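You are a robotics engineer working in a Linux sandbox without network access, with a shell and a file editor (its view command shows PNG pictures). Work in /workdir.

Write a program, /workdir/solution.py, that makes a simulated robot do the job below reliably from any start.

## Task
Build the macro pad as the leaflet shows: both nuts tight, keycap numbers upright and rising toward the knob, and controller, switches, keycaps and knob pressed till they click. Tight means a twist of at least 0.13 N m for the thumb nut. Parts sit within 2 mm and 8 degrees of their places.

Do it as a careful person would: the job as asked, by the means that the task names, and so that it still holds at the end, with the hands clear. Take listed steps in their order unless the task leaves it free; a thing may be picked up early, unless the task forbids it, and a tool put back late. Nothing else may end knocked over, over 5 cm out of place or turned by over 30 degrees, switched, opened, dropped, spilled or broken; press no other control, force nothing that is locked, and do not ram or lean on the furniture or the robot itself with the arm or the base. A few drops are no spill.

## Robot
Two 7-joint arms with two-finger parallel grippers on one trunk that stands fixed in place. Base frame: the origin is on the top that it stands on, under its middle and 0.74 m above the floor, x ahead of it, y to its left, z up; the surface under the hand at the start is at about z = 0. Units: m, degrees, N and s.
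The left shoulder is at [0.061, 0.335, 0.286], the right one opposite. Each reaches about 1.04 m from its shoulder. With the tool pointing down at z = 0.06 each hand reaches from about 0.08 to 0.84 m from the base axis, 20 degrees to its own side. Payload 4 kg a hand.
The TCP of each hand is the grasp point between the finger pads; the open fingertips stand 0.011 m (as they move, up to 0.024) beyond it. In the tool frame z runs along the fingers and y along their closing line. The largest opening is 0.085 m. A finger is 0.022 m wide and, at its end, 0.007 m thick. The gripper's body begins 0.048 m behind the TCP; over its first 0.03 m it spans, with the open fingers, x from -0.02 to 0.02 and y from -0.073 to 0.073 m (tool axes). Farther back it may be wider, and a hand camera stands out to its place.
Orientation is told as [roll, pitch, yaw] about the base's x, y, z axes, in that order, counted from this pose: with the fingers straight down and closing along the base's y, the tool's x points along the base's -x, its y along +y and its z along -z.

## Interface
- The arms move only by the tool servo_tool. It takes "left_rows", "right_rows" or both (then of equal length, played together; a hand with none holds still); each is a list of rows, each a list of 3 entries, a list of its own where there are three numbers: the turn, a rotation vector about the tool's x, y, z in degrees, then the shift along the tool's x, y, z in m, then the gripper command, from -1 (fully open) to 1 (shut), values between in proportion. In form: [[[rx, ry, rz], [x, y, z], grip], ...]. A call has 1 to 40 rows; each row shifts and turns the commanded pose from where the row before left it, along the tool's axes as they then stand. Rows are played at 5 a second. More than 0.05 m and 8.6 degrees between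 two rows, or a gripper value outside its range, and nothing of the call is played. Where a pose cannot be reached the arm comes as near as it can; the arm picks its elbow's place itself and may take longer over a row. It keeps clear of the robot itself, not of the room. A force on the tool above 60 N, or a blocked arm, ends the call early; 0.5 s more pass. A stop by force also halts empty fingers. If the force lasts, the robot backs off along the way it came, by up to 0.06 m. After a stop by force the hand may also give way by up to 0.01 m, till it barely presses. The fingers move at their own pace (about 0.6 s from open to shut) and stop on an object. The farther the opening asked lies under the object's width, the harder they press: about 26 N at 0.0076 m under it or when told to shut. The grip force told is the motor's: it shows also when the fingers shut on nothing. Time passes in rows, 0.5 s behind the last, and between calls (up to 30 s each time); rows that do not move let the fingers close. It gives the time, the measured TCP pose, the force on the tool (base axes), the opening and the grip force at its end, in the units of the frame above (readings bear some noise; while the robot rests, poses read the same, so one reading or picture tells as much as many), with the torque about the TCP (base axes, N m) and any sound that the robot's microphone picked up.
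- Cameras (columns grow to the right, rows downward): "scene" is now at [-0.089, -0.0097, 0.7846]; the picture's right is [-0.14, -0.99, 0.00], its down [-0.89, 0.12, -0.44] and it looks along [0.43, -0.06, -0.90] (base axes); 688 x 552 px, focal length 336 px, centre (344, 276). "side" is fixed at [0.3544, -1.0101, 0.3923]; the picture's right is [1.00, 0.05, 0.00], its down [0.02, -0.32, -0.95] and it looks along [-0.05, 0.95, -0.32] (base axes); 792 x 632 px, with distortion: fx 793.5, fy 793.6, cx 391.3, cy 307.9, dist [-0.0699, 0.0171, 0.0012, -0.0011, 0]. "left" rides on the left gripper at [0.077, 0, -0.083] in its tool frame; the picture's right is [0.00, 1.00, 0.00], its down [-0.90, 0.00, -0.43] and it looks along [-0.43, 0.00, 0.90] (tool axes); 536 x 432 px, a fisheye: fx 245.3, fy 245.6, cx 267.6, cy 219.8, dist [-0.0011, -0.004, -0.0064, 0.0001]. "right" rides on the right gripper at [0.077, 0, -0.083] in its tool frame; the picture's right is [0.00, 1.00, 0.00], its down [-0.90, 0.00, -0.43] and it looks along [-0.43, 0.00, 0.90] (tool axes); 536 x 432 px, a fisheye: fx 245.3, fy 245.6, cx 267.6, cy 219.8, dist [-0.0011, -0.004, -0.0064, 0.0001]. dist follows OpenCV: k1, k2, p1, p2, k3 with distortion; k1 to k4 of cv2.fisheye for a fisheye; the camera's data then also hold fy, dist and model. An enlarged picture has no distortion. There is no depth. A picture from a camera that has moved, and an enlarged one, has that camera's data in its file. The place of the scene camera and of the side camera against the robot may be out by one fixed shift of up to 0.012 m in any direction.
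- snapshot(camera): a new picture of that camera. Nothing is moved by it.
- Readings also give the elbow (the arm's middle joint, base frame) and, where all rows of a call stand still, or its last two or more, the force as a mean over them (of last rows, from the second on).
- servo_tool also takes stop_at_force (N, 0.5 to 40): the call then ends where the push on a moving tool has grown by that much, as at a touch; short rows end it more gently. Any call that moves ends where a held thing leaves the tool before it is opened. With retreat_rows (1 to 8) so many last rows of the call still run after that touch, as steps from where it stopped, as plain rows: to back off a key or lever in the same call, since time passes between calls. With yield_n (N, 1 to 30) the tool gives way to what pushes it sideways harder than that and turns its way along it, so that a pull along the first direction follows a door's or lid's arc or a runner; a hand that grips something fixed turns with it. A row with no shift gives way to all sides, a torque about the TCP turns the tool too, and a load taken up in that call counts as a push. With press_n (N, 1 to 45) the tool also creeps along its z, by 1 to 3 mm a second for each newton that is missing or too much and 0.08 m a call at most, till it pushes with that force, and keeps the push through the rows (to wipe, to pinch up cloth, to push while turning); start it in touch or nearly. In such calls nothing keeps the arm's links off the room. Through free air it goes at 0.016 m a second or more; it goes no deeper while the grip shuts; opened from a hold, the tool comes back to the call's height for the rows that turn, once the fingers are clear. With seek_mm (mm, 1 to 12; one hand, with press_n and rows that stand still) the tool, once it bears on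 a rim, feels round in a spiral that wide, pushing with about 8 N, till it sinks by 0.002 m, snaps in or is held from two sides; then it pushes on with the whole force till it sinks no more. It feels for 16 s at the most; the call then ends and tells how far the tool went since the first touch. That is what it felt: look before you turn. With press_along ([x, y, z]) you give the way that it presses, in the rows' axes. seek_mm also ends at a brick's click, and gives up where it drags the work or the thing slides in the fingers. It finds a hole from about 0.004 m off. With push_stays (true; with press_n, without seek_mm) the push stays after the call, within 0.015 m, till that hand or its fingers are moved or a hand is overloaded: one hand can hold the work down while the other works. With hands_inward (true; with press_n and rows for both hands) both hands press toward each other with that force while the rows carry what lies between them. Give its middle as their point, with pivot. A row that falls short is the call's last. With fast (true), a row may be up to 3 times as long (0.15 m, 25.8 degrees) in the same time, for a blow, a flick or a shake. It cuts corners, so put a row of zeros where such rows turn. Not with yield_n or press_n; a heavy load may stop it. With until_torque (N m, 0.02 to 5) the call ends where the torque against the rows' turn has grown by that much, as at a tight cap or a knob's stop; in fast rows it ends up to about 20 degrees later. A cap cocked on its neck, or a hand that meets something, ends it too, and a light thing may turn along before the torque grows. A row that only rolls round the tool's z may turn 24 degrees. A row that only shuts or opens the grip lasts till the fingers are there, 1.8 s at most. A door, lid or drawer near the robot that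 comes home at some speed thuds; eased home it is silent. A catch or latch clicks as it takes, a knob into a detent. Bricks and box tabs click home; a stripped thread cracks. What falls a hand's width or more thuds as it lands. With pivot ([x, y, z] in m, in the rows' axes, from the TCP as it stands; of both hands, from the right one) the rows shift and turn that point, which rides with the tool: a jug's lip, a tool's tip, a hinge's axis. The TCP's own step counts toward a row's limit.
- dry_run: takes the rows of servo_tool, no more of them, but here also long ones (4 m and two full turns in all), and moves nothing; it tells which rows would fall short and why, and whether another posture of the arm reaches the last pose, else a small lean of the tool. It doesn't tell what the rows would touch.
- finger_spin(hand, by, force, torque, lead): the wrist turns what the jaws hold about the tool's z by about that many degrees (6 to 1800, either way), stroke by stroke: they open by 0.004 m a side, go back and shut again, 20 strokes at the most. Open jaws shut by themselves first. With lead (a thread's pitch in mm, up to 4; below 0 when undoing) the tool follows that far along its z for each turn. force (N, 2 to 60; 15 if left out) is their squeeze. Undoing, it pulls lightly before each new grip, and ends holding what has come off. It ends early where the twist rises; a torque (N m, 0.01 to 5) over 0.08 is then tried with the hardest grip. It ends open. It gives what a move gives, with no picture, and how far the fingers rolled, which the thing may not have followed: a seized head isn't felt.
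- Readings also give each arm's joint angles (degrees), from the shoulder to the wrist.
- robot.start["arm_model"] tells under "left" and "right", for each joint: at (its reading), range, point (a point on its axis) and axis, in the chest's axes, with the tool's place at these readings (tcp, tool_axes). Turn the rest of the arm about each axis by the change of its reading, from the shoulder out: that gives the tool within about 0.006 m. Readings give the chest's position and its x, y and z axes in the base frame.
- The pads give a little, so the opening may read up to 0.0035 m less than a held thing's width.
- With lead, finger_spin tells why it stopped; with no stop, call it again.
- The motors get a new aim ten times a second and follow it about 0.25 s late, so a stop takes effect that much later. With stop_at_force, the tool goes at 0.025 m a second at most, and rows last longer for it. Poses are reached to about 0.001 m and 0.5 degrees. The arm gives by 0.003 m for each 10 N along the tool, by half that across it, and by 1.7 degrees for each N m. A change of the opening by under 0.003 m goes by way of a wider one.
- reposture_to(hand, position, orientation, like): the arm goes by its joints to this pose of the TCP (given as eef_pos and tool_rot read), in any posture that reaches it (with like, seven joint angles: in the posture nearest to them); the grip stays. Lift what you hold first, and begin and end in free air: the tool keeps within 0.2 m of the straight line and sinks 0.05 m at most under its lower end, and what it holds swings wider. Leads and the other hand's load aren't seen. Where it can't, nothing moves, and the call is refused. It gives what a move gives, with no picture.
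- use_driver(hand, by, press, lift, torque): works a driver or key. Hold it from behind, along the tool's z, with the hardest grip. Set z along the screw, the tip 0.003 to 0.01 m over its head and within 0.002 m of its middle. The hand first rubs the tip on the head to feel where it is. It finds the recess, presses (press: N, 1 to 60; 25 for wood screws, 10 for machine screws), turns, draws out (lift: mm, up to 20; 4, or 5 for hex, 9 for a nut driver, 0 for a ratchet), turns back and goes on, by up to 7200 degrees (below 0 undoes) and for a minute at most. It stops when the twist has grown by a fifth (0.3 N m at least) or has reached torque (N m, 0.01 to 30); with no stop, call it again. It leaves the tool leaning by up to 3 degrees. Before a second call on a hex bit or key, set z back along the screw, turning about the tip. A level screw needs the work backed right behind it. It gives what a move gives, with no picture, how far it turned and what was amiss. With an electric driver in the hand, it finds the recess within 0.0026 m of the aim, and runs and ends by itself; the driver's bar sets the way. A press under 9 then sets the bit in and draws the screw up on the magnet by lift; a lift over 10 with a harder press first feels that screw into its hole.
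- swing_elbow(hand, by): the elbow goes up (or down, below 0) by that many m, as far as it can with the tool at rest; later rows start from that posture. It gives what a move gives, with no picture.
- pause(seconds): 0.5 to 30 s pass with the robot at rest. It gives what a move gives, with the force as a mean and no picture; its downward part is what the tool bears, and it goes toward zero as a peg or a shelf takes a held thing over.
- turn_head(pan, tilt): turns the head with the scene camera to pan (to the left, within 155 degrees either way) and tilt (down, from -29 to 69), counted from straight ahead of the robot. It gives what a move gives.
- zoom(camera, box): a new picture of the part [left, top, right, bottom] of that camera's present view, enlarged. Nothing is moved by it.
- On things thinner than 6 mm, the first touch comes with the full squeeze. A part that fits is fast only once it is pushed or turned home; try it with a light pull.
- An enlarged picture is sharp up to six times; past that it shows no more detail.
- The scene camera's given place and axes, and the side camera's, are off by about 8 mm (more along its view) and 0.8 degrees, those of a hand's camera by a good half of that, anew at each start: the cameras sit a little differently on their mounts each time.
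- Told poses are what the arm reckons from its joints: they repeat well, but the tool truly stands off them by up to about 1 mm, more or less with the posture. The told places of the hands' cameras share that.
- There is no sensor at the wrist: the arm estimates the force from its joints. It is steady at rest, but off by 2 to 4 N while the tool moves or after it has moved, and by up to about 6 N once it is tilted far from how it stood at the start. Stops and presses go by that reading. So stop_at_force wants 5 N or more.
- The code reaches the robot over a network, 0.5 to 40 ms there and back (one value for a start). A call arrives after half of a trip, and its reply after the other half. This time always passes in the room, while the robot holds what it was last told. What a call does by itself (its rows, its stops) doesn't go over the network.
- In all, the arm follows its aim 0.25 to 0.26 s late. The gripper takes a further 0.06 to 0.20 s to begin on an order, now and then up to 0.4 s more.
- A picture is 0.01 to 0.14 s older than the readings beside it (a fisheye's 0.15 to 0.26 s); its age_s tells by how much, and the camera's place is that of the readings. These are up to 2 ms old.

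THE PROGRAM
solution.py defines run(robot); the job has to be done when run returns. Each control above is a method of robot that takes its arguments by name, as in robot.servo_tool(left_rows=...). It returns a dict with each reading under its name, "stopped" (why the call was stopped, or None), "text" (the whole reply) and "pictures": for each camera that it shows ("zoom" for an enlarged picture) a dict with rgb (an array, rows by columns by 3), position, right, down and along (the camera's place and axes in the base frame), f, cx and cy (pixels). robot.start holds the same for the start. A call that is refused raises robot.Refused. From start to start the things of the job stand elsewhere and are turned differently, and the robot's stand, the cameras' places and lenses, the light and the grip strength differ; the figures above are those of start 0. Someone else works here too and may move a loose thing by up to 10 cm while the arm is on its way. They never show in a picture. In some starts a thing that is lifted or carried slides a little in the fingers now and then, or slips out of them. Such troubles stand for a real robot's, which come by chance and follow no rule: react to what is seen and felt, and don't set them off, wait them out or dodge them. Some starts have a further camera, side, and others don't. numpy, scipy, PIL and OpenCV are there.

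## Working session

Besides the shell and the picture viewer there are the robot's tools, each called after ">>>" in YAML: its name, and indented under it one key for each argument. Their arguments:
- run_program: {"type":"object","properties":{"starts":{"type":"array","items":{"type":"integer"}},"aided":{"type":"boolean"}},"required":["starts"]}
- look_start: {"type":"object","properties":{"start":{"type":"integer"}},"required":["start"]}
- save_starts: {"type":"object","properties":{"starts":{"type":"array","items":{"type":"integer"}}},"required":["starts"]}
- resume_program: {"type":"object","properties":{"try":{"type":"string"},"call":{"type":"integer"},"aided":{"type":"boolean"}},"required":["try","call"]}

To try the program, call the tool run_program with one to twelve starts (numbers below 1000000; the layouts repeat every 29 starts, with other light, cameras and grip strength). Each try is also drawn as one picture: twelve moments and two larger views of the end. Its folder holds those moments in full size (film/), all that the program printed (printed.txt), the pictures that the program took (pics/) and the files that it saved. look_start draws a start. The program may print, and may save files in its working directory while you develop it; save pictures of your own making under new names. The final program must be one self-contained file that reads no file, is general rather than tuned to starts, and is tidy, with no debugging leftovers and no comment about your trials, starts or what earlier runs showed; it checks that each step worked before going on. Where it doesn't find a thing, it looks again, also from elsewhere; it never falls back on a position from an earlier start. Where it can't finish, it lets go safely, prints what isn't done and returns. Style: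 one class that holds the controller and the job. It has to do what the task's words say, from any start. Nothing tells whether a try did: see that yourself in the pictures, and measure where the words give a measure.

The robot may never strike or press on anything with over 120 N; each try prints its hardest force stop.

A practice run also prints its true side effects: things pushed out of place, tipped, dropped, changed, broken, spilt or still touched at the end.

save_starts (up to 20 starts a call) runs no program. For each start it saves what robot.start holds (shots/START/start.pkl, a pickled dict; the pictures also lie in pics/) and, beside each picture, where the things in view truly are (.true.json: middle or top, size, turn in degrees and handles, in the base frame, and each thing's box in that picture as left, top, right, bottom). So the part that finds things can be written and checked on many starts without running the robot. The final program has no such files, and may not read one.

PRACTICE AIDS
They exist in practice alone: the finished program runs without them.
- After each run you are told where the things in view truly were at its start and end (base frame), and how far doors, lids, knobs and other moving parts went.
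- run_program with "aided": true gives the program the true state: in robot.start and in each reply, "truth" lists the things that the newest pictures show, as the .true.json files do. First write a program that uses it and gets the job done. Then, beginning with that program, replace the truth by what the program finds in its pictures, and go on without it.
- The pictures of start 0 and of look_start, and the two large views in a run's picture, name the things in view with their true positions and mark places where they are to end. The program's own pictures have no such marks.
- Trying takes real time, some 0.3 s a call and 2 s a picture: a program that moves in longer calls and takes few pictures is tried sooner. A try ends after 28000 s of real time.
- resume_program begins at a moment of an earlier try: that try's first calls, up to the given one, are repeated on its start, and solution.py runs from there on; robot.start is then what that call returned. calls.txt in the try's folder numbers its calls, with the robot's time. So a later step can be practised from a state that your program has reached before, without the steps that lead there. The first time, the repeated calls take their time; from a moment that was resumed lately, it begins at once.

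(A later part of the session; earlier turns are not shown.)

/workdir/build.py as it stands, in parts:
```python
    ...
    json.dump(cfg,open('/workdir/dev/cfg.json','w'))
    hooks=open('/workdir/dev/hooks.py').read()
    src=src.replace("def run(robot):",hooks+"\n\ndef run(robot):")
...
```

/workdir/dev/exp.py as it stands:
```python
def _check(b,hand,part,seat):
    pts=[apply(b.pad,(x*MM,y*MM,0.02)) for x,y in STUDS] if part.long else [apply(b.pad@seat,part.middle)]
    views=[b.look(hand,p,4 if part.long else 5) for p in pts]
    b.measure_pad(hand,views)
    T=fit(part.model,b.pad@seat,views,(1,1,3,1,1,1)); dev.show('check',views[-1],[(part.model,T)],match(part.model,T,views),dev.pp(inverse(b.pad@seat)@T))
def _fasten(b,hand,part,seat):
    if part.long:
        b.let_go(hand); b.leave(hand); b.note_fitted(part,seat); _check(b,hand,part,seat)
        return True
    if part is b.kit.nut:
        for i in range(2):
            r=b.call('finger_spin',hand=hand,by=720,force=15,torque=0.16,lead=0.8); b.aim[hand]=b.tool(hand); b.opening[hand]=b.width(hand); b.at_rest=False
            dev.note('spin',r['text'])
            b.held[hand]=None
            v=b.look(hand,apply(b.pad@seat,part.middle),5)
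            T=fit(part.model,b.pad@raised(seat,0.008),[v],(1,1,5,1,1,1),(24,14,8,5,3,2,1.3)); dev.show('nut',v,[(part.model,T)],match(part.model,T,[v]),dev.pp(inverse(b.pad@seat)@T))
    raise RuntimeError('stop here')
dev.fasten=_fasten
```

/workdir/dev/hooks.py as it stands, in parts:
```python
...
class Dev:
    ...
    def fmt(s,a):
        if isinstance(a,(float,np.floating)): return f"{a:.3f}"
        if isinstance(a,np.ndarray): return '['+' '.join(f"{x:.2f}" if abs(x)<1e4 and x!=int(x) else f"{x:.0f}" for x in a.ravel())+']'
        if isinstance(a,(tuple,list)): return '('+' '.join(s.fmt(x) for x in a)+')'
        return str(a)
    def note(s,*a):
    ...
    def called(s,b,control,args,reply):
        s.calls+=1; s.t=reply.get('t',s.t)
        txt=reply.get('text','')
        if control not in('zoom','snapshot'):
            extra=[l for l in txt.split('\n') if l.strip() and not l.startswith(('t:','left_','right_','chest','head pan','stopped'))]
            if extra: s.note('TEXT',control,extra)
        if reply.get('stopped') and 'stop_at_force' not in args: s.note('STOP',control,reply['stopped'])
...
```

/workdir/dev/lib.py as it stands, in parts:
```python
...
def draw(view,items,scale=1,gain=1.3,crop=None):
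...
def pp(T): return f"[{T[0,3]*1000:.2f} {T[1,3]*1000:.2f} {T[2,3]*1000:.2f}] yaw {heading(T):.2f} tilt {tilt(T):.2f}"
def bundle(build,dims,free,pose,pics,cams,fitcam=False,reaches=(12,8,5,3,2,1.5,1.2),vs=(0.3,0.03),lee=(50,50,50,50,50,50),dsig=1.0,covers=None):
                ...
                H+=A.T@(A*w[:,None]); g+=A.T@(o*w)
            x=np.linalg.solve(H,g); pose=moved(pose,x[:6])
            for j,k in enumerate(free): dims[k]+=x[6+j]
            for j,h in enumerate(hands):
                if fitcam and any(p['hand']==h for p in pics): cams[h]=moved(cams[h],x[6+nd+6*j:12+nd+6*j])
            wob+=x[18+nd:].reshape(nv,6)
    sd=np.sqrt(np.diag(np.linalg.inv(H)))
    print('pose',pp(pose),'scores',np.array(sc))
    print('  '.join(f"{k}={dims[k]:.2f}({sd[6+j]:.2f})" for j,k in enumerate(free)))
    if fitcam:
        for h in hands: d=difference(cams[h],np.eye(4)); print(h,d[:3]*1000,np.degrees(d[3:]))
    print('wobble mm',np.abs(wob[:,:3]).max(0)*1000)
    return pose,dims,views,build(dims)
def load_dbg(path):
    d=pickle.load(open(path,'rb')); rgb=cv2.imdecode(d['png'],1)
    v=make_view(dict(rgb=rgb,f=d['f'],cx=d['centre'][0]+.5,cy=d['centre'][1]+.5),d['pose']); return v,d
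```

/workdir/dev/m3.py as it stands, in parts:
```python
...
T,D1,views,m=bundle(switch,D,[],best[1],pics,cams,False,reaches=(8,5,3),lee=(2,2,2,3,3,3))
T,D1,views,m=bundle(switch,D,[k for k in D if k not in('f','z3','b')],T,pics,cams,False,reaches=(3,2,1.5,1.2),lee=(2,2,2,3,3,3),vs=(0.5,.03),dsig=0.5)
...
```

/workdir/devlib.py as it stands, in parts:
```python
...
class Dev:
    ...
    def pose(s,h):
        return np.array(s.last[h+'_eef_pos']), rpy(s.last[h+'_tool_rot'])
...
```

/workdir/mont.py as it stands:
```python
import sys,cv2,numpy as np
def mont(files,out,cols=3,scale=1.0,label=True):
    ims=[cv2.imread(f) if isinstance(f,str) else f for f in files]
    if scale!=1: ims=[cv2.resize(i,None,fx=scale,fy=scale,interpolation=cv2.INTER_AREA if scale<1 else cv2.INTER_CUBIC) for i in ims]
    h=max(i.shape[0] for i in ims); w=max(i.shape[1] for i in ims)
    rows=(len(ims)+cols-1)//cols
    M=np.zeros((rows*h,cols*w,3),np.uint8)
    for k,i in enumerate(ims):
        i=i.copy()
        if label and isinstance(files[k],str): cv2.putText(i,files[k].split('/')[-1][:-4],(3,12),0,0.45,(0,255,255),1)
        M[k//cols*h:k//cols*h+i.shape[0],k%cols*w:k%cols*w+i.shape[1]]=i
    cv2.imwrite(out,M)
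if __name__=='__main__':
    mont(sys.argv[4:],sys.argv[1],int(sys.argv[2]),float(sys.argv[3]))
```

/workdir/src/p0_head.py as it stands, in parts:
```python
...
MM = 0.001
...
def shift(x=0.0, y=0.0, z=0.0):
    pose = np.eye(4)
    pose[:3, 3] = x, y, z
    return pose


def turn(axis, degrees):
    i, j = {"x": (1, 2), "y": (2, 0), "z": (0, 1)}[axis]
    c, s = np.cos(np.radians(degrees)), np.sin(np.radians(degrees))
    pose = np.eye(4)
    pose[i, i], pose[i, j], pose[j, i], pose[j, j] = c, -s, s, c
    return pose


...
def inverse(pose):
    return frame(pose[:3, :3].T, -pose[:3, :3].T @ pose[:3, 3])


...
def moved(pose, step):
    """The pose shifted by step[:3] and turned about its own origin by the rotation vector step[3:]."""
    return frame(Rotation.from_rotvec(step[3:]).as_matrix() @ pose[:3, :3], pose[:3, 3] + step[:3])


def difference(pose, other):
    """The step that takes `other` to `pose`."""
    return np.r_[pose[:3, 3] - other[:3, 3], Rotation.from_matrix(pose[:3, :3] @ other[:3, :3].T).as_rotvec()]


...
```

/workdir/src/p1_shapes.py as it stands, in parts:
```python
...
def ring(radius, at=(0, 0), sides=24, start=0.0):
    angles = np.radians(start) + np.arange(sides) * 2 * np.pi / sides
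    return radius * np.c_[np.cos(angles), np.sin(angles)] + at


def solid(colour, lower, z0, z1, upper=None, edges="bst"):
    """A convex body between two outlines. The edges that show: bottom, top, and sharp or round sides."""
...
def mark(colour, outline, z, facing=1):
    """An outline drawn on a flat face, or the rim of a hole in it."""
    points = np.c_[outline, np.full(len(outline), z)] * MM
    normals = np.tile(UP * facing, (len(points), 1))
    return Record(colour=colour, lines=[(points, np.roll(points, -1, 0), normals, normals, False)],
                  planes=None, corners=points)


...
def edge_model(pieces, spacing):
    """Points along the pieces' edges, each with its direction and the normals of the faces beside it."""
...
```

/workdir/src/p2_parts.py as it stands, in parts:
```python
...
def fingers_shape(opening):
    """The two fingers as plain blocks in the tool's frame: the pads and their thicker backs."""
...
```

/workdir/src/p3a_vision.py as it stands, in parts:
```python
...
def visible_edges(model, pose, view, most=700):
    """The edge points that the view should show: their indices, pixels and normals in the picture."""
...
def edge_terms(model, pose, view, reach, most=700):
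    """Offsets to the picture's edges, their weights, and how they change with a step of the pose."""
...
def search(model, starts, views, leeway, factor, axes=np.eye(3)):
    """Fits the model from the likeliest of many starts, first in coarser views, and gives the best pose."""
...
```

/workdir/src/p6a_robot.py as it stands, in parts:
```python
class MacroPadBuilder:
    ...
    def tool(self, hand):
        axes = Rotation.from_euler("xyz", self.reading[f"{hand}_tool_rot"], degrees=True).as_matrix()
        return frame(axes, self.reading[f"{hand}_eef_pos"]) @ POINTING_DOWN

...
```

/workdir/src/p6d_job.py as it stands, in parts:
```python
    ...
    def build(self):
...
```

```bash
cd /workdir && python3 - <<'EOF'
s=open('dev/hooks.py').read()
s=s.replace("""not l.startswith(('t:','left_','right_','chest','head pan','stopped'))]""","""not l.startswith(('t:','left_','right_','chest','head pan','stopped','left joints allow','right joints allow'))]""")
s=s.replace("""        return str(a)""","""        return str(a).split(' hand): the force on the tool changed')[0]""")
open('dev/hooks.py','w').write(s)
EOF
python3 mont.py /tmp/m.png 4 0.7 runs/008_start2/dbg/{106_nut,110_close}.jpg runs/008_start4/dbg/{156_nut,160_close,167_held,202_close,229_held,236_held,236_pad,243_held,246_nut,249_nut}.jpg; awk '/===== 2/{exit} 1' runs/008_start4/log.txt | grep -v 'joints allow' | cut -c1-150
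```

```text
c4 t6 r4 004_pads_left 0.816 [-1.02 2.35 4.81]
c8 t14 r11 008_pads_right 0.897 [4.02 -2.75 -2.35]
c20 t23 r23 020_base 0.872 0.598 0.706 [308.9 78.4 0.4] yaw -84.0 tilt 0.9
c20 t23 r25 scene error [0.75 -6.95]
c20 t23 r25 ===== 0 board
c23 t30 r31 023_board 0.790 0.506 0.554 [420.8 229.1 10.6] yaw -95.3 tilt 0.4
c23 t30 r31 grasp left (90 -95.308 0) 0.002 0.746 0.064 0.273 0.020 [16 27 0 117 0 36 79]
c27 t36 r35 027_close 0.906 [421.8 230.0 10.8] yaw -95.4 tilt 0.2
c29 t39 r37 down None [0.27 -0.08 -0.05] (1.000 -1.300 1.700)
c30 t40 r39 shut 0.044 36.800 (0.800 -0.200 3.200)
c35 t43 r48 035_held 0.587 [0.17 -0.33 -0.08] [-0.11 0.33 0.00] 0.044
c35 t43 r48 seating 0.086 0.000 0.023 [46 25 0 120 0 35 38] 179.636
c39 t51 r62 039_held 0.580 [23.19 0.14 -0.24] [-0.49 0.01 -0.04] 0.044
c44 t59 r75 044_held 0.509 [-22.78 -0.53 2.70] [0.39 1.08 0.45] 0.044
c44 t59 r75 044_pad 0.848 [1.17 -0.60 -0.17] [310.0 77.9 -0.0] yaw -84.1 tilt 0.1
c44 t59 r75 seating 0.019 0.000 0.023 [46 25 0 119 1 37 36] 178.578
c49 t66 r87 049_held 0.504 [0.31 0.17 0.90] [-0.05 0.64 0.01] 0.044
c49 t66 r87 049_pad 0.843 [-0.23 0.21 -0.39] [309.8 78.1 -0.4] yaw -84.0 tilt 0.1
c54 t73 r99 054_held 0.511 [-0.54 -0.37 -0.66] [-0.97 0.51 0.10] 0.044
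c59 t83 r109 set in STOP9 [-0.31 0.30 7.46] (-1.400 -1.000 2.300)
c62 t84 r116 062_held 0.462 [0.44 0.37 0.59] [0.12 -1.52 0.05] 0.044
c62 t84 r116 off True 0.110 6.849 1.961 0.000
c63 t90 r122 seating 0.012 0.000 0.024 [47 25 0 120 2 35 35] 178.625
c68 t93 r131 068_held 0.476 [0.07 -0.18 -0.19] [0.75 -0.03 -0.10] 0.044
c68 t93 r131 068_pad 0.850 [0.22 0.05 0.13] [310.0 78.2 -0.3] yaw -84.0 tilt 0.1
c73 t100 r145 073_held 0.523 [14.32 0.14 -3.46] [-0.78 -1.95 -0.33] 0.044
c77 t108 r153 set in STOP4 [0.56 0.21 16.24] (0.400 0.200 3.100)
c80 t109 r160 080_held 0.473 [0.38 -0.13 -1.55] [-0.72 0.92 -0.26] 0.044
c80 t109 r160 off True 0.410 17.801 1.434 0.476
c81 t114 r165 seating 0.080 0.000 0.024 [45 23 0 124 2 32 37] 178.374
c86 t117 r176 086_held 0.477 [-15.53 0.02 4.46] [1.62 0.38 0.46] 0.044
c86 t117 r176 086_pad 0.848 [-0.07 -0.02 0.14] [310.0 78.2 -0.1] yaw -84.1 tilt 0.2
c86 t117 r176 seating 0.016 0.000 0.024 [46 25 0 120 0 35 38] 179.606
c91 t125 r192 091_held 0.481 [0.13 -0.08 0.56] [-0.09 0.76 0.05] 0.044
c91 t125 r192 091_pad 0.838 [-0.05 0.48 -0.07] [309.9 78.7 -0.2] yaw -84.0 tilt 0.2
c96 t132 r207 096_held 0.492 [0.88 -0.41 -2.15] [0.37 1.08 -0.07] 0.044
c98 t140 r216 set in None [0.32 0.67 -0.28] (1.100 0.600 4.600)
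c101 t141 r224 101_held 0.547 [-0.45 1.03 -0.52] [-0.05 -0.16 -0.17] 0.044
c101 t141 r224 off True 0.378 0.245 0.318 0.003
c106 t149 r232 106_pad 0.717 [0.05 0.54 -0.43] [310.0 79.2 -0.6] yaw -84.0 tilt 0.4
c106 t149 r232 106_check 0.763 [0.5 -0.6 2.1] yaw -0.1 tilt 1.0
c106 t149 r232 ===== 1 plate
c109 t154 r237 109_plate 0.971 0.508 0.600 [402.1 -15.4 10.5] yaw -90.0 tilt 0.8
c109 t154 r237 grasp left (90 -90.028 0) 0.002 0.404 0.061 0.638 0.027 [81 55 66 95 -54 67 88]
c114 t163 r243 114_close 0.974 [402.5 -15.3 10.6] yaw -90.0 tilt 0.3
c116 t166 r245 down None [0.45 0.07 -0.60] (1.700 -0.400 -0.200)
c117 t168 r247 shut 0.044 36.600 (-0.300 0.500 0.500)
c122 t170 r252 122_held 0.869 [-0.09 -0.26 0.21] [0.26 -0.05 -0.08] 0.044
c122 t170 r252 seating 0.123 0.000 0.025 [46 25 0 121 0 35 38] 179.759
c127 t176 r262 127_held 0.844 [0.39 0.09 0.04] [-0.03 10.04 -0.09] 0.044
c127 t176 r262 seating 0.087 0.000 0.018 [51 30 0 111 8 47 27] 169.924
c132 t182 r269 132_held 0.909 [0.33 0.20 -0.27] [-0.20 0.06 -0.07] 0.044
c132 t182 r270 132_pad 0.751 [-0.34 -0.43 0.13] [309.6 78.8 -0.5] yaw -84.1 tilt 0.5
c137 t185 r275 137_held 0.920 [-0.08 -0.16 0.10] [0.04 -0.08 -0.01] 0.044
c142 t191 r281 set in None [-0.25 0.52 0.55] (2.000 -0.900 3.100)
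c145 t192 r284 145_held 0.902 [-0.19 -0.17 -0.10] [0.20 0.25 0.07] 0.044
c145 t192 r284 off True 0.684 0.593 0.341 0.015
c151 t196 r291 151_pad 0.798 [0.48 0.19 -0.19] [310.1 79.0 -0.7] yaw -84.0 tilt 0.9
c151 t196 r291 151_check 0.901 [0.1 -0.1 0.2] yaw -0.0 tilt 0.7
```

View /tmp/m.png

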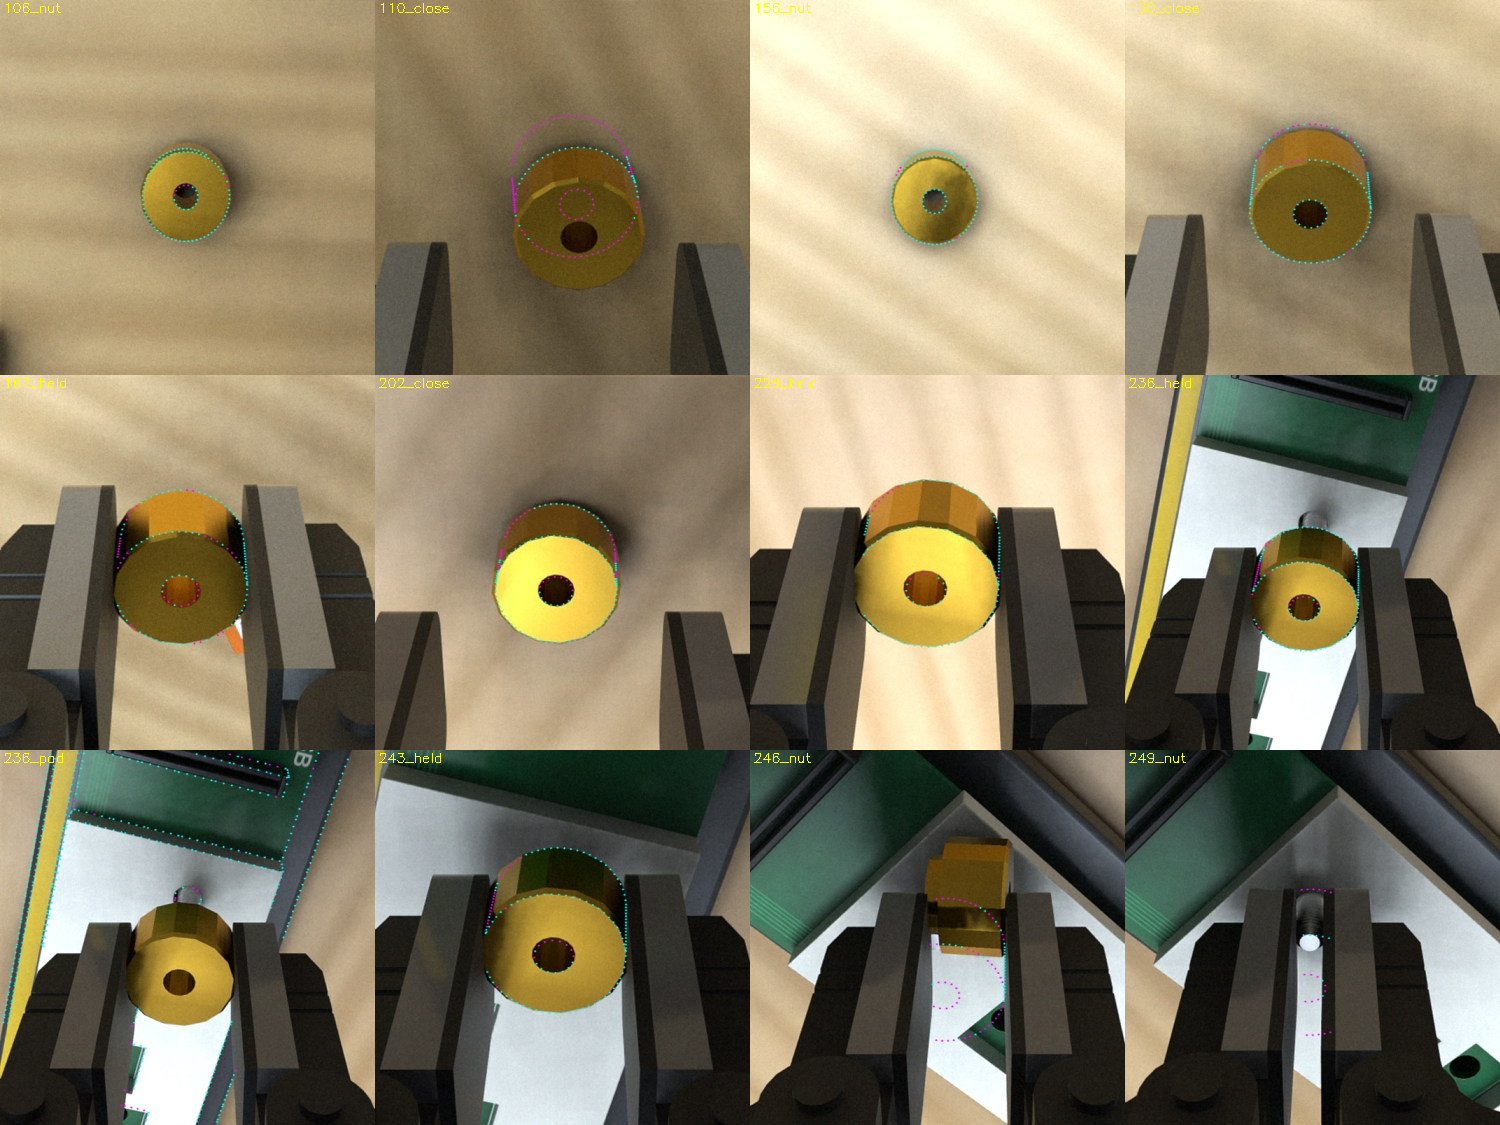

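```bash
cd /workdir && python3 mont.py /tmp/m.png 3 0.85 runs/008_start4/dbg/{035_held,039_held,044_held,049_held,073_held,106_check}.jpg
```

```text
(no output)
```

View /tmp/m.png

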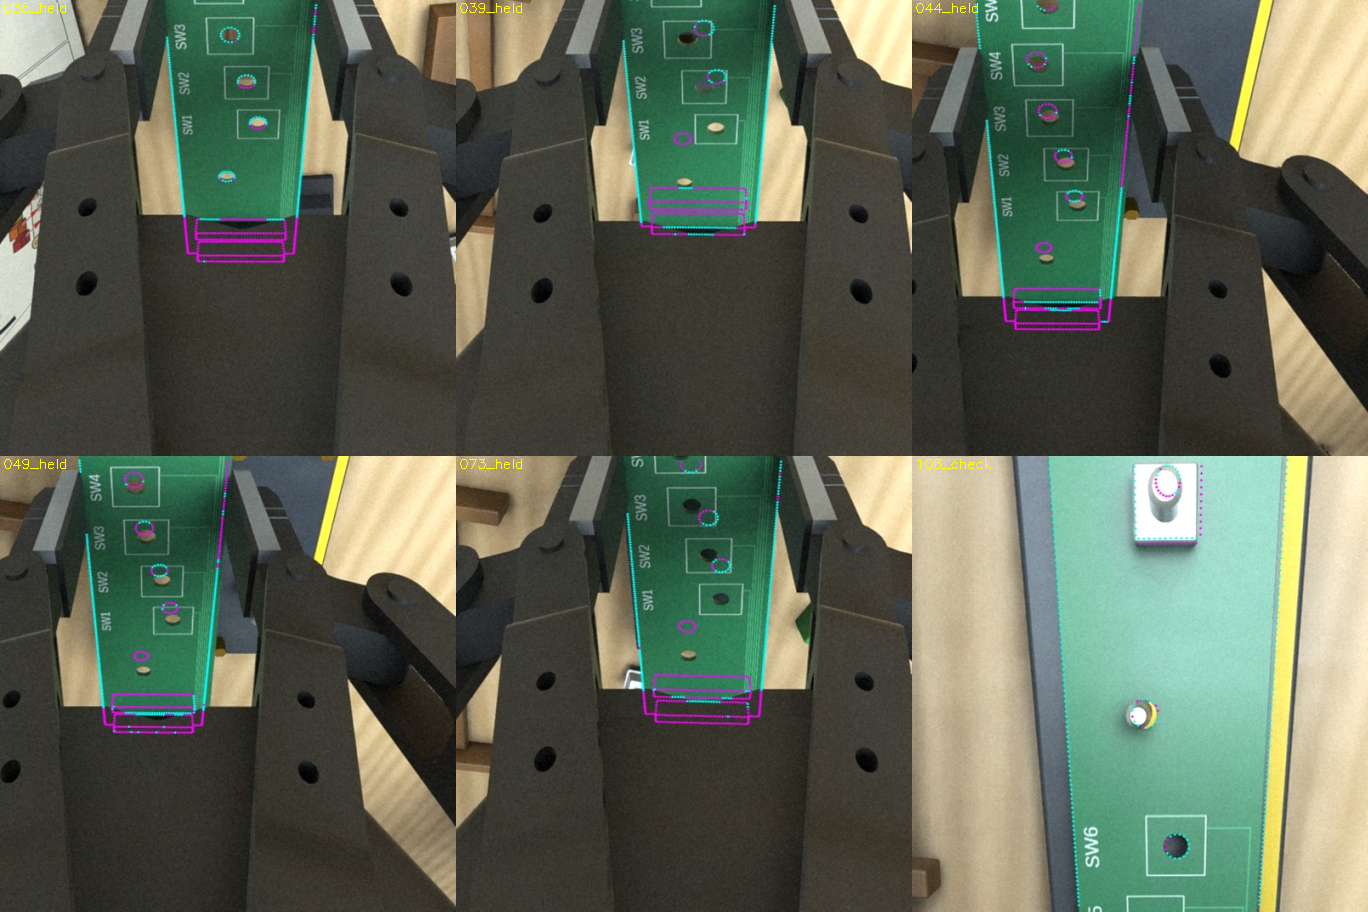

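```bash
cd /workdir && cat > /tmp/t.py <<'EOF'
exec(open('/workdir/dev/lib.py').read())
ims=[]
for f,c in [('runs/008_start2/dbg/110_close.pkl',(290,310)),('runs/008_start2/dbg/121_close.pkl',(290,310)),('runs/008_start4/dbg/229_held.pkl',(250,270)),('runs/008_start4/dbg/246_nut.pkl',(310,210))]:
    v,d=load_dbg(f); im=v.rgb[c[1]-130:c[1]+130,c[0]-130:c[0]+130,::-1]
    ims.append(cv2.resize(np.clip(im*1.5,0,255).astype(np.uint8),None,fx=2.5,fy=2.5,interpolation=cv2.INTER_CUBIC))
mont(ims,'/tmp/m.png',2)
S=pickle.load(open('dev/s2.pkl','rb')); print(type(S), list(S)[:40] if isinstance(S,dict) else len(S))
EOF
python3 /tmp/t.py; cat dev/m3.py dev/meas.py
```

```text
<class 'list'> 41
exec(open('/workdir/dev/lib.py').read())
S=pickle.load(open('dev/s2.pkl','rb')); cams=pickle.load(open('dev/cams2b.pkl','rb'))
def switch(d):
    ps=[solid(oblong(d['b0'],d['b0'],0.7),d['z0'],0,upper=oblong(d['b'],d['b'],0.7),edges='bs'),solid(oblong(d['f'],d['f'],d['fc']),0,d['z1']),
        solid(oblong(d['u0'],d['u0'],d['c0']),d['z1'],d['z2'],upper=oblong(d['u1'],d['u1'],d['c1'])),
        solid(oblong(d['q'],d['q']),d['z2'],d['z3'],edges='t'),solid(oblong(d['a'],d['t']),d['z3'],d['z4'],edges='ts'),solid(oblong(d['t'],d['a']),d['z3'],d['z4'],edges='ts'),solid(ring(2,sides=12),-8.3,-5,edges='')]
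    return edge_model(ps,0.5)
def cap(d):
    return edge_model([solid(oblong(d['a'],d['a'],d['c0']),0,d['h'],upper=oblong(d['b'],d['b'],d['c1']))],0.5)
def nut(d):
    return edge_model([solid(ring(d['r'],sides=32),0,d['h'],rounded=True),mark(ring(d['q']),d['h'])],0.5)
ims=[]
D=dict(b0=6.8,b=6.95,z0=-5,f=7.8,fc=0.8,z1=1,u0=7,c0=0.7,z2=6,u1=5.3,c1=0.6,q=3,z3=6.2,a=2,t=0.6,z4=9.8)
pics=[s for s in S if s['name']=='switch']
best=None
for a in range(4):
    T0=shift(.199,.051,.008)@turn('z',45+90*a)@turn('x',31)@shift(z=-0.0007)
    v=[make_view(p,camera_pose(p)@cams['left']) for p in pics]; m=switch(D)
    T=fit(m,T0,v,(2,2,2,3,3,3),(12,8,5,3)); sc=match(m,T,v); print(a,sc,pp(T))
    if best is None or sc>best[0]: best=sc,T
T,D1,views,m=bundle(switch,D,[],best[1],pics,cams,False,reaches=(8,5,3),lee=(2,2,2,3,3,3))
T,D1,views,m=bundle(switch,D,[k for k in D if k not in('f','z3','b')],T,pics,cams,False,reaches=(3,2,1.5,1.2),lee=(2,2,2,3,3,3),vs=(0.5,.03),dsig=0.5)
ims+=[draw(views[i],[(m,T)],2,crop=536) for i in (0,2,4)]
D=dict(a=9,c0=0.7,h=12,b=6.5,c1=0.6); pics=[s for s in S if s['name']=='cap']
T,D1,views,m=bundle(cap,D,[],shift(.326,-.303,0)@turn('z',-67),pics,cams,False,reaches=(12,8,5,3),lee=(2,2,1,.01,.01,3))
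T,D1,views,m=bundle(cap,D,[k for k in D if k!='a'],T,pics,cams,False,reaches=(5,3,2,1.5,1.2),lee=(2,2,1,.01,.01,3))
ims+=[draw(views[0],[(m,T)],2,crop=536)]
g=(np.mgrid[0:536,0:536][::-1].transpose(1,2,0)-268)*0.03*MM; P=np.dstack([g[...,0],-g[...,1],g[...,0]*0+D1['h']*MM])
ims+=[sample(views[0].rgb[:,:,::-1].copy(),project(views[0],apply(T,P)))]
D=dict(r=9,h=12,q=2.6); pics=[s for s in S if s['name']=='nut']
T,D1,views,m=bundle(nut,D,list(D),shift(.38,-.402,0),pics,cams,False,reaches=(12,8,5,3,2,1.3),lee=(2,2,1,.01,.01,3))
ims+=[draw(views[2],[(m,T)],2,crop=536)]
mont(ims,'pics/a.png',3)
mont([cv2.resize(np.clip(S[i]['rgb'][y:y+h,x:x+h,::-1]*2.0,0,255).astype(np.uint8),(536,536),interpolation=cv2.INTER_CUBIC) for i,x,y,h in [(0,30,150,180),(1,150,130,240),(4,160,60,280)]],'pics/b.png',3)
import pickle,cv2,numpy as np,sys
sys.path.insert(0,'/workdir')
from mont import mont
from scipy.spatial.transform import Rotation as Rot
def proj(pic,P):
    R=np.array([pic['right'],pic['down'],pic['along']]); d=(P-pic['position'])@R.T
    return d[...,:2]/d[...,2:]*pic['f']+[pic['cx'],pic['cy']]
def rect(pic,c,yaw,z,w,h,res,grid=0.01):
    xs=np.arange(-w/2,w/2,res); ys=np.arange(h/2,-h/2,-res)
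    X,Y=np.meshgrid(xs,ys); a=np.radians(yaw)
    P=np.stack([c[0]+X*np.cos(a)-Y*np.sin(a),c[1]+X*np.sin(a)+Y*np.cos(a),X*0+z],-1)
    uv=proj(pic,P).astype(np.float32)-0.5
    im=cv2.remap(pic['rgb'][:,:,::-1].copy(),uv[...,0],uv[...,1],cv2.INTER_CUBIC)
    im=np.clip(im*1.5,0,255).astype(np.uint8)
    for x in np.arange(-int(w/2/grid),int(w/2/grid)+1)*grid:
        u=int(round((x+w/2)/res)); cv2.line(im,(u,0),(u,8),(0,255,255)); cv2.putText(im,f'{x*1000:.0f}',(u-8,20),0,0.35,(0,255,255))
    for y in np.arange(-int(h/2/grid),int(h/2/grid)+1)*grid:
        v=int(round((h/2-y)/res)); cv2.line(im,(0,v),(8,v),(0,255,255)); cv2.putText(im,f'{y*1000:.0f}',(10,v+4),0,0.35,(0,255,255))
    return im
```

View /tmp/m.png

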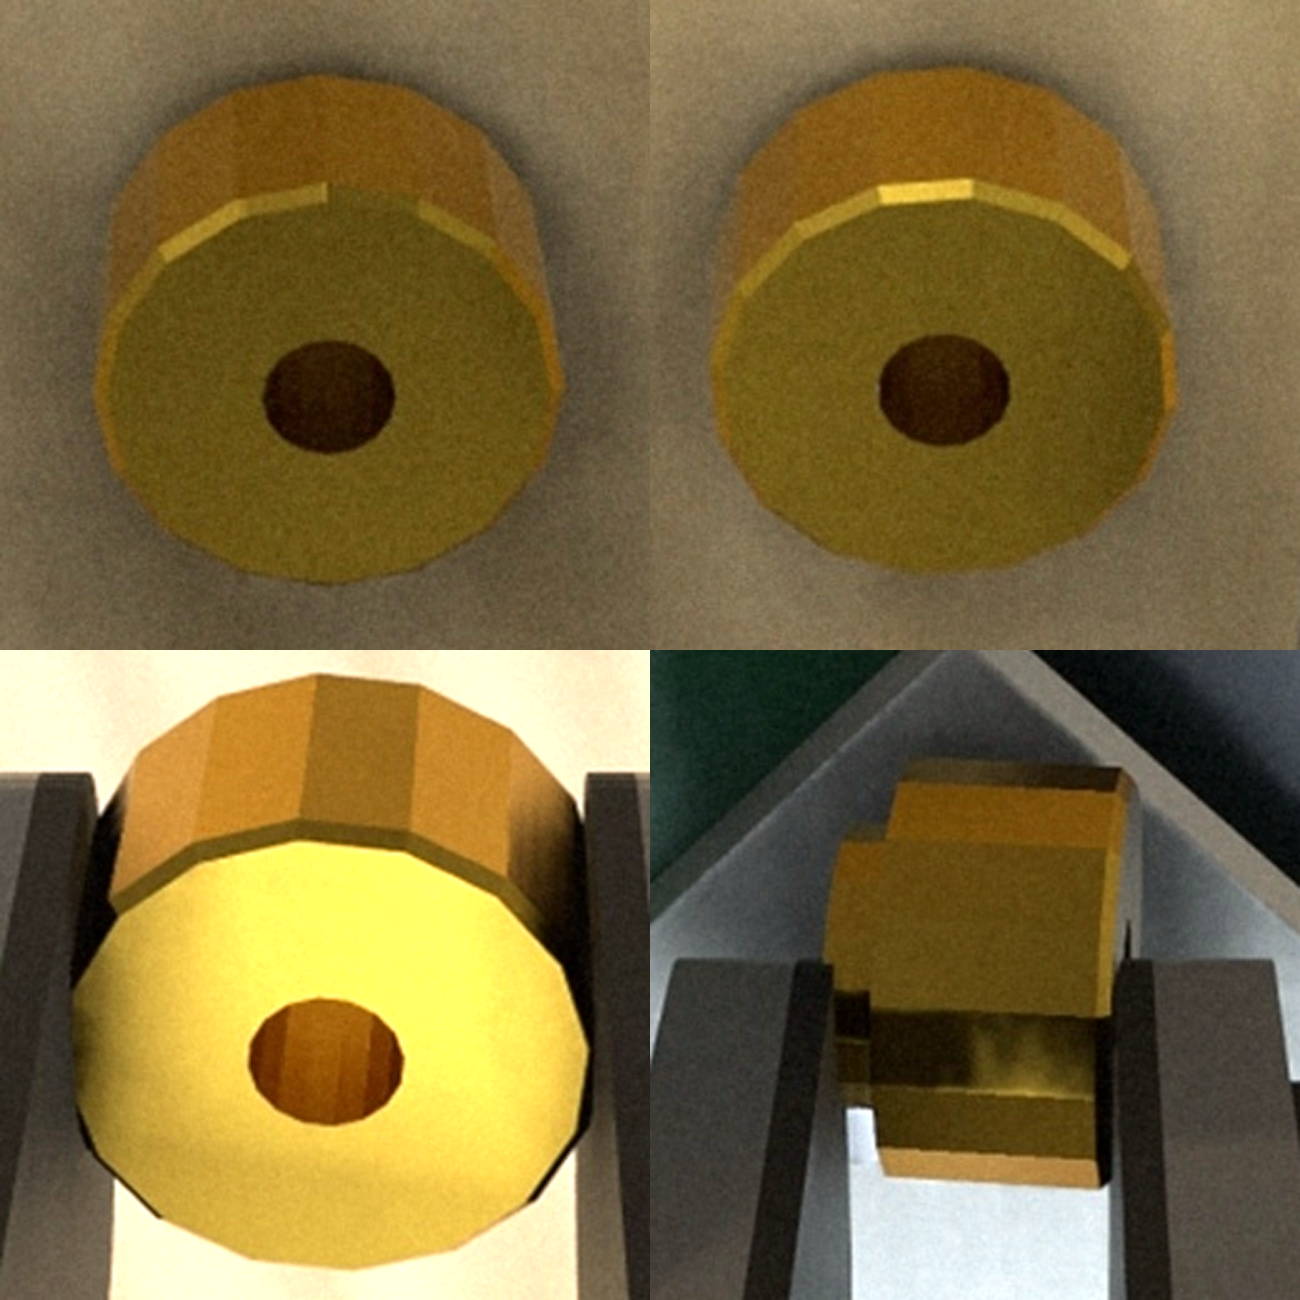

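```bash
cd /workdir && cat >> dev/lib.py <<'EOF'
def bundle2(build,dims,free,pose,views,reaches=(8,5,3,2,1.5,1.2),vs=(0.4,0.03),lee=(5,5,0.5,.01,.01,20),dsig=1.0,quiet=False):
    told=[getattr(v,'told',v.pose).copy() for v in views]
    for v,t in zip(views,told): v.told=t
    nv=len(views); nd=len(free); N=6+nd+6*nv; wob=np.zeros((nv,6)); d0=dict(dims); dims=dict(dims); pose0=pose.copy()
    for reach in reaches:
        for it in range(4):
            m=build(dims); dm=[]
            for k in free:
                for eps in (1e-4,-1e-4):
                    m2=build({**dims,k:dims[k]+eps})
                    if m2.points.shape==m.points.shape: break
                dm.append((m2.points-m.points)/eps)
            pr=np.r_[np.array(lee[:3])*MM,np.radians(lee[3:]),[dsig]*nd,([vs[0]*MM]*3+[np.radians(vs[1])]*3)*nv]**-2.0
            cur=np.r_[difference(pose,pose0),[dims[k]-d0[k] for k in free],wob.ravel()]
            H=np.diag(pr); g=-pr*cur; sc=[]
            for i,v in enumerate(views):
                v.pose=moved(told[i],wob[i]); idx,_,_=visible_edges(m,pose,v)
                o,w,J,P=edge_terms(m,pose,v,reach)[:4]; sc.append(w.mean()); w=w/(4*reach**2)
                A=np.zeros((len(o),N)); A[:,:6]=J
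                for j in range(nd): A[:,6+j]=np.sum(J[:,:3]*(dm[j][idx]@pose[:3,:3].T),1)
                A[:,6+nd+6*i:12+nd+6*i]=-np.c_[J[:,:3],np.cross(P-v.pose[:3,3],J[:,:3])]
                H+=A.T@(A*w[:,None]); g+=A.T@(o*w)
            x=np.linalg.solve(H,g); pose=moved(pose,x[:6])
            for j,k in enumerate(free): dims[k]+=x[6+j]
            wob+=x[6+nd:].reshape(nv,6)
    sd=np.sqrt(np.diag(np.linalg.inv(H)))
    if not quiet:
        print('pose',pp(pose),'scores',np.array(sc).round(2))
        print('  '.join(f"{k}={dims[k]:.2f}({sd[6+j]:.2f})" for j,k in enumerate(free)),'wobble mm',np.abs(wob[:,:3]).max(0)*1000)
    return pose,dims,build(dims),np.mean(sc)
EOF
cat > /tmp/t.py <<'EOF'
exec(open('/workdir/dev/lib.py').read())
def nut(d):
    return edge_model([solid("yellow",ring(d['r0'],sides=16),0,d['z1'],edges='br'),solid("yellow",ring(d['r'],sides=16),d['z1'],d['z2'],edges='brt'),solid("yellow",ring(d['r'],sides=16),d['z2'],d['h'],ring(d['r2'],sides=16),edges='t'),mark(None,ring(d['q'],sides=16),d['h'])],0.6)
D=dict(r0=6.5,z1=2,r=9,z2=11.5,r2=8.5,h=12,q=2.6)
fs=sorted(glob.glob('runs/008_start2/dbg/*close.pkl'))[2:]+sorted(glob.glob('runs/008_start2/dbg/*nut.pkl'))
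views=[load_dbg(f)[0] for f in fs]
res=[bundle2(nut,D,[],shift(.094,-.075,0)@turn('z',a),views[:3],(24,12,8,5,3),vs=(1,.03),quiet=True) for a in (0,6,12,18)]
T=max(res,key=lambda r:r[3])[0]; print([r[3] for r in res])
T,_,m,_=bundle2(nut,D,[],T,views,(24,12,8,5,3),vs=(1,.03))
T,D1,m,_=bundle2(nut,D,['z1','r','z2','r2','q'],T,views,(3,2,1.5,1.2),vs=(1,.03))
ims=[draw(views[0],[(m,T)],2,crop=536)]
v,d=load_dbg('runs/008_start4/dbg/246_nut.pkl'); tool=d['covers'][0]; v.covers=[(fingers_shape(0.012),tool)]
st=[tool@shift(x*MM,0,z*MM)@turn('x',-90)@turn('z',a)@shift(z=-0.006) for x in range(-6,14,2) for z in range(10,34,3) for a in (0,7,15)]
T=search(m,st,[v],(3,1,3,3,10,3),4,tool[:3,:3]); print(pp(inverse(tool)@T))
T,D2,m2,_=bundle2(nut,D1,['z1','r0'],T,[v],(8,5,3,2,1.3),vs=(.01,.01),lee=(3,3,3,3,3,3))
ims+=[draw(v,[(m2,T)],2,crop=536)]
mont(ims,'/tmp/m.png',2)
EOF
python3 /tmp/t.py
```

```text
[np.float64(0.7642521323336982), np.float64(0.764130015961617), np.float64(0.7642243569210346), np.float64(0.7641648416722951)]
pose [94.08 -75.22 0.04] yaw -5.51 tilt 0.00 scores [0.74 0.76 0.8  0.79 0.78 0.78 0.77 0.78 0.83 0.83 0.84 0.85 0.84 0.83 0.84 0.84]
 wobble mm [0.235 0.611 0.453]
pose [94.08 -75.31 0.18] yaw -5.61 tilt 0.00 scores [0.69 0.73 0.75 0.74 0.74 0.74 0.73 0.72 0.77 0.8  0.83 0.83 0.81 0.81 0.83 0.83]
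z1=2.40(0.06)  r=9.01(0.03)  z2=11.38(0.03)  r2=8.52(0.03)  q=2.54(0.01) wobble mm [0.244 0.551 0.364]
[8.28 -6.28 25.30] yaw -0.12 tilt 95.68
pose [311.85 161.58 32.74] yaw 50.69 tilt 84.19 scores [0.72]
z1=2.40(0.07)  r0=6.16(0.14) wobble mm [0. 0. 0.]
```

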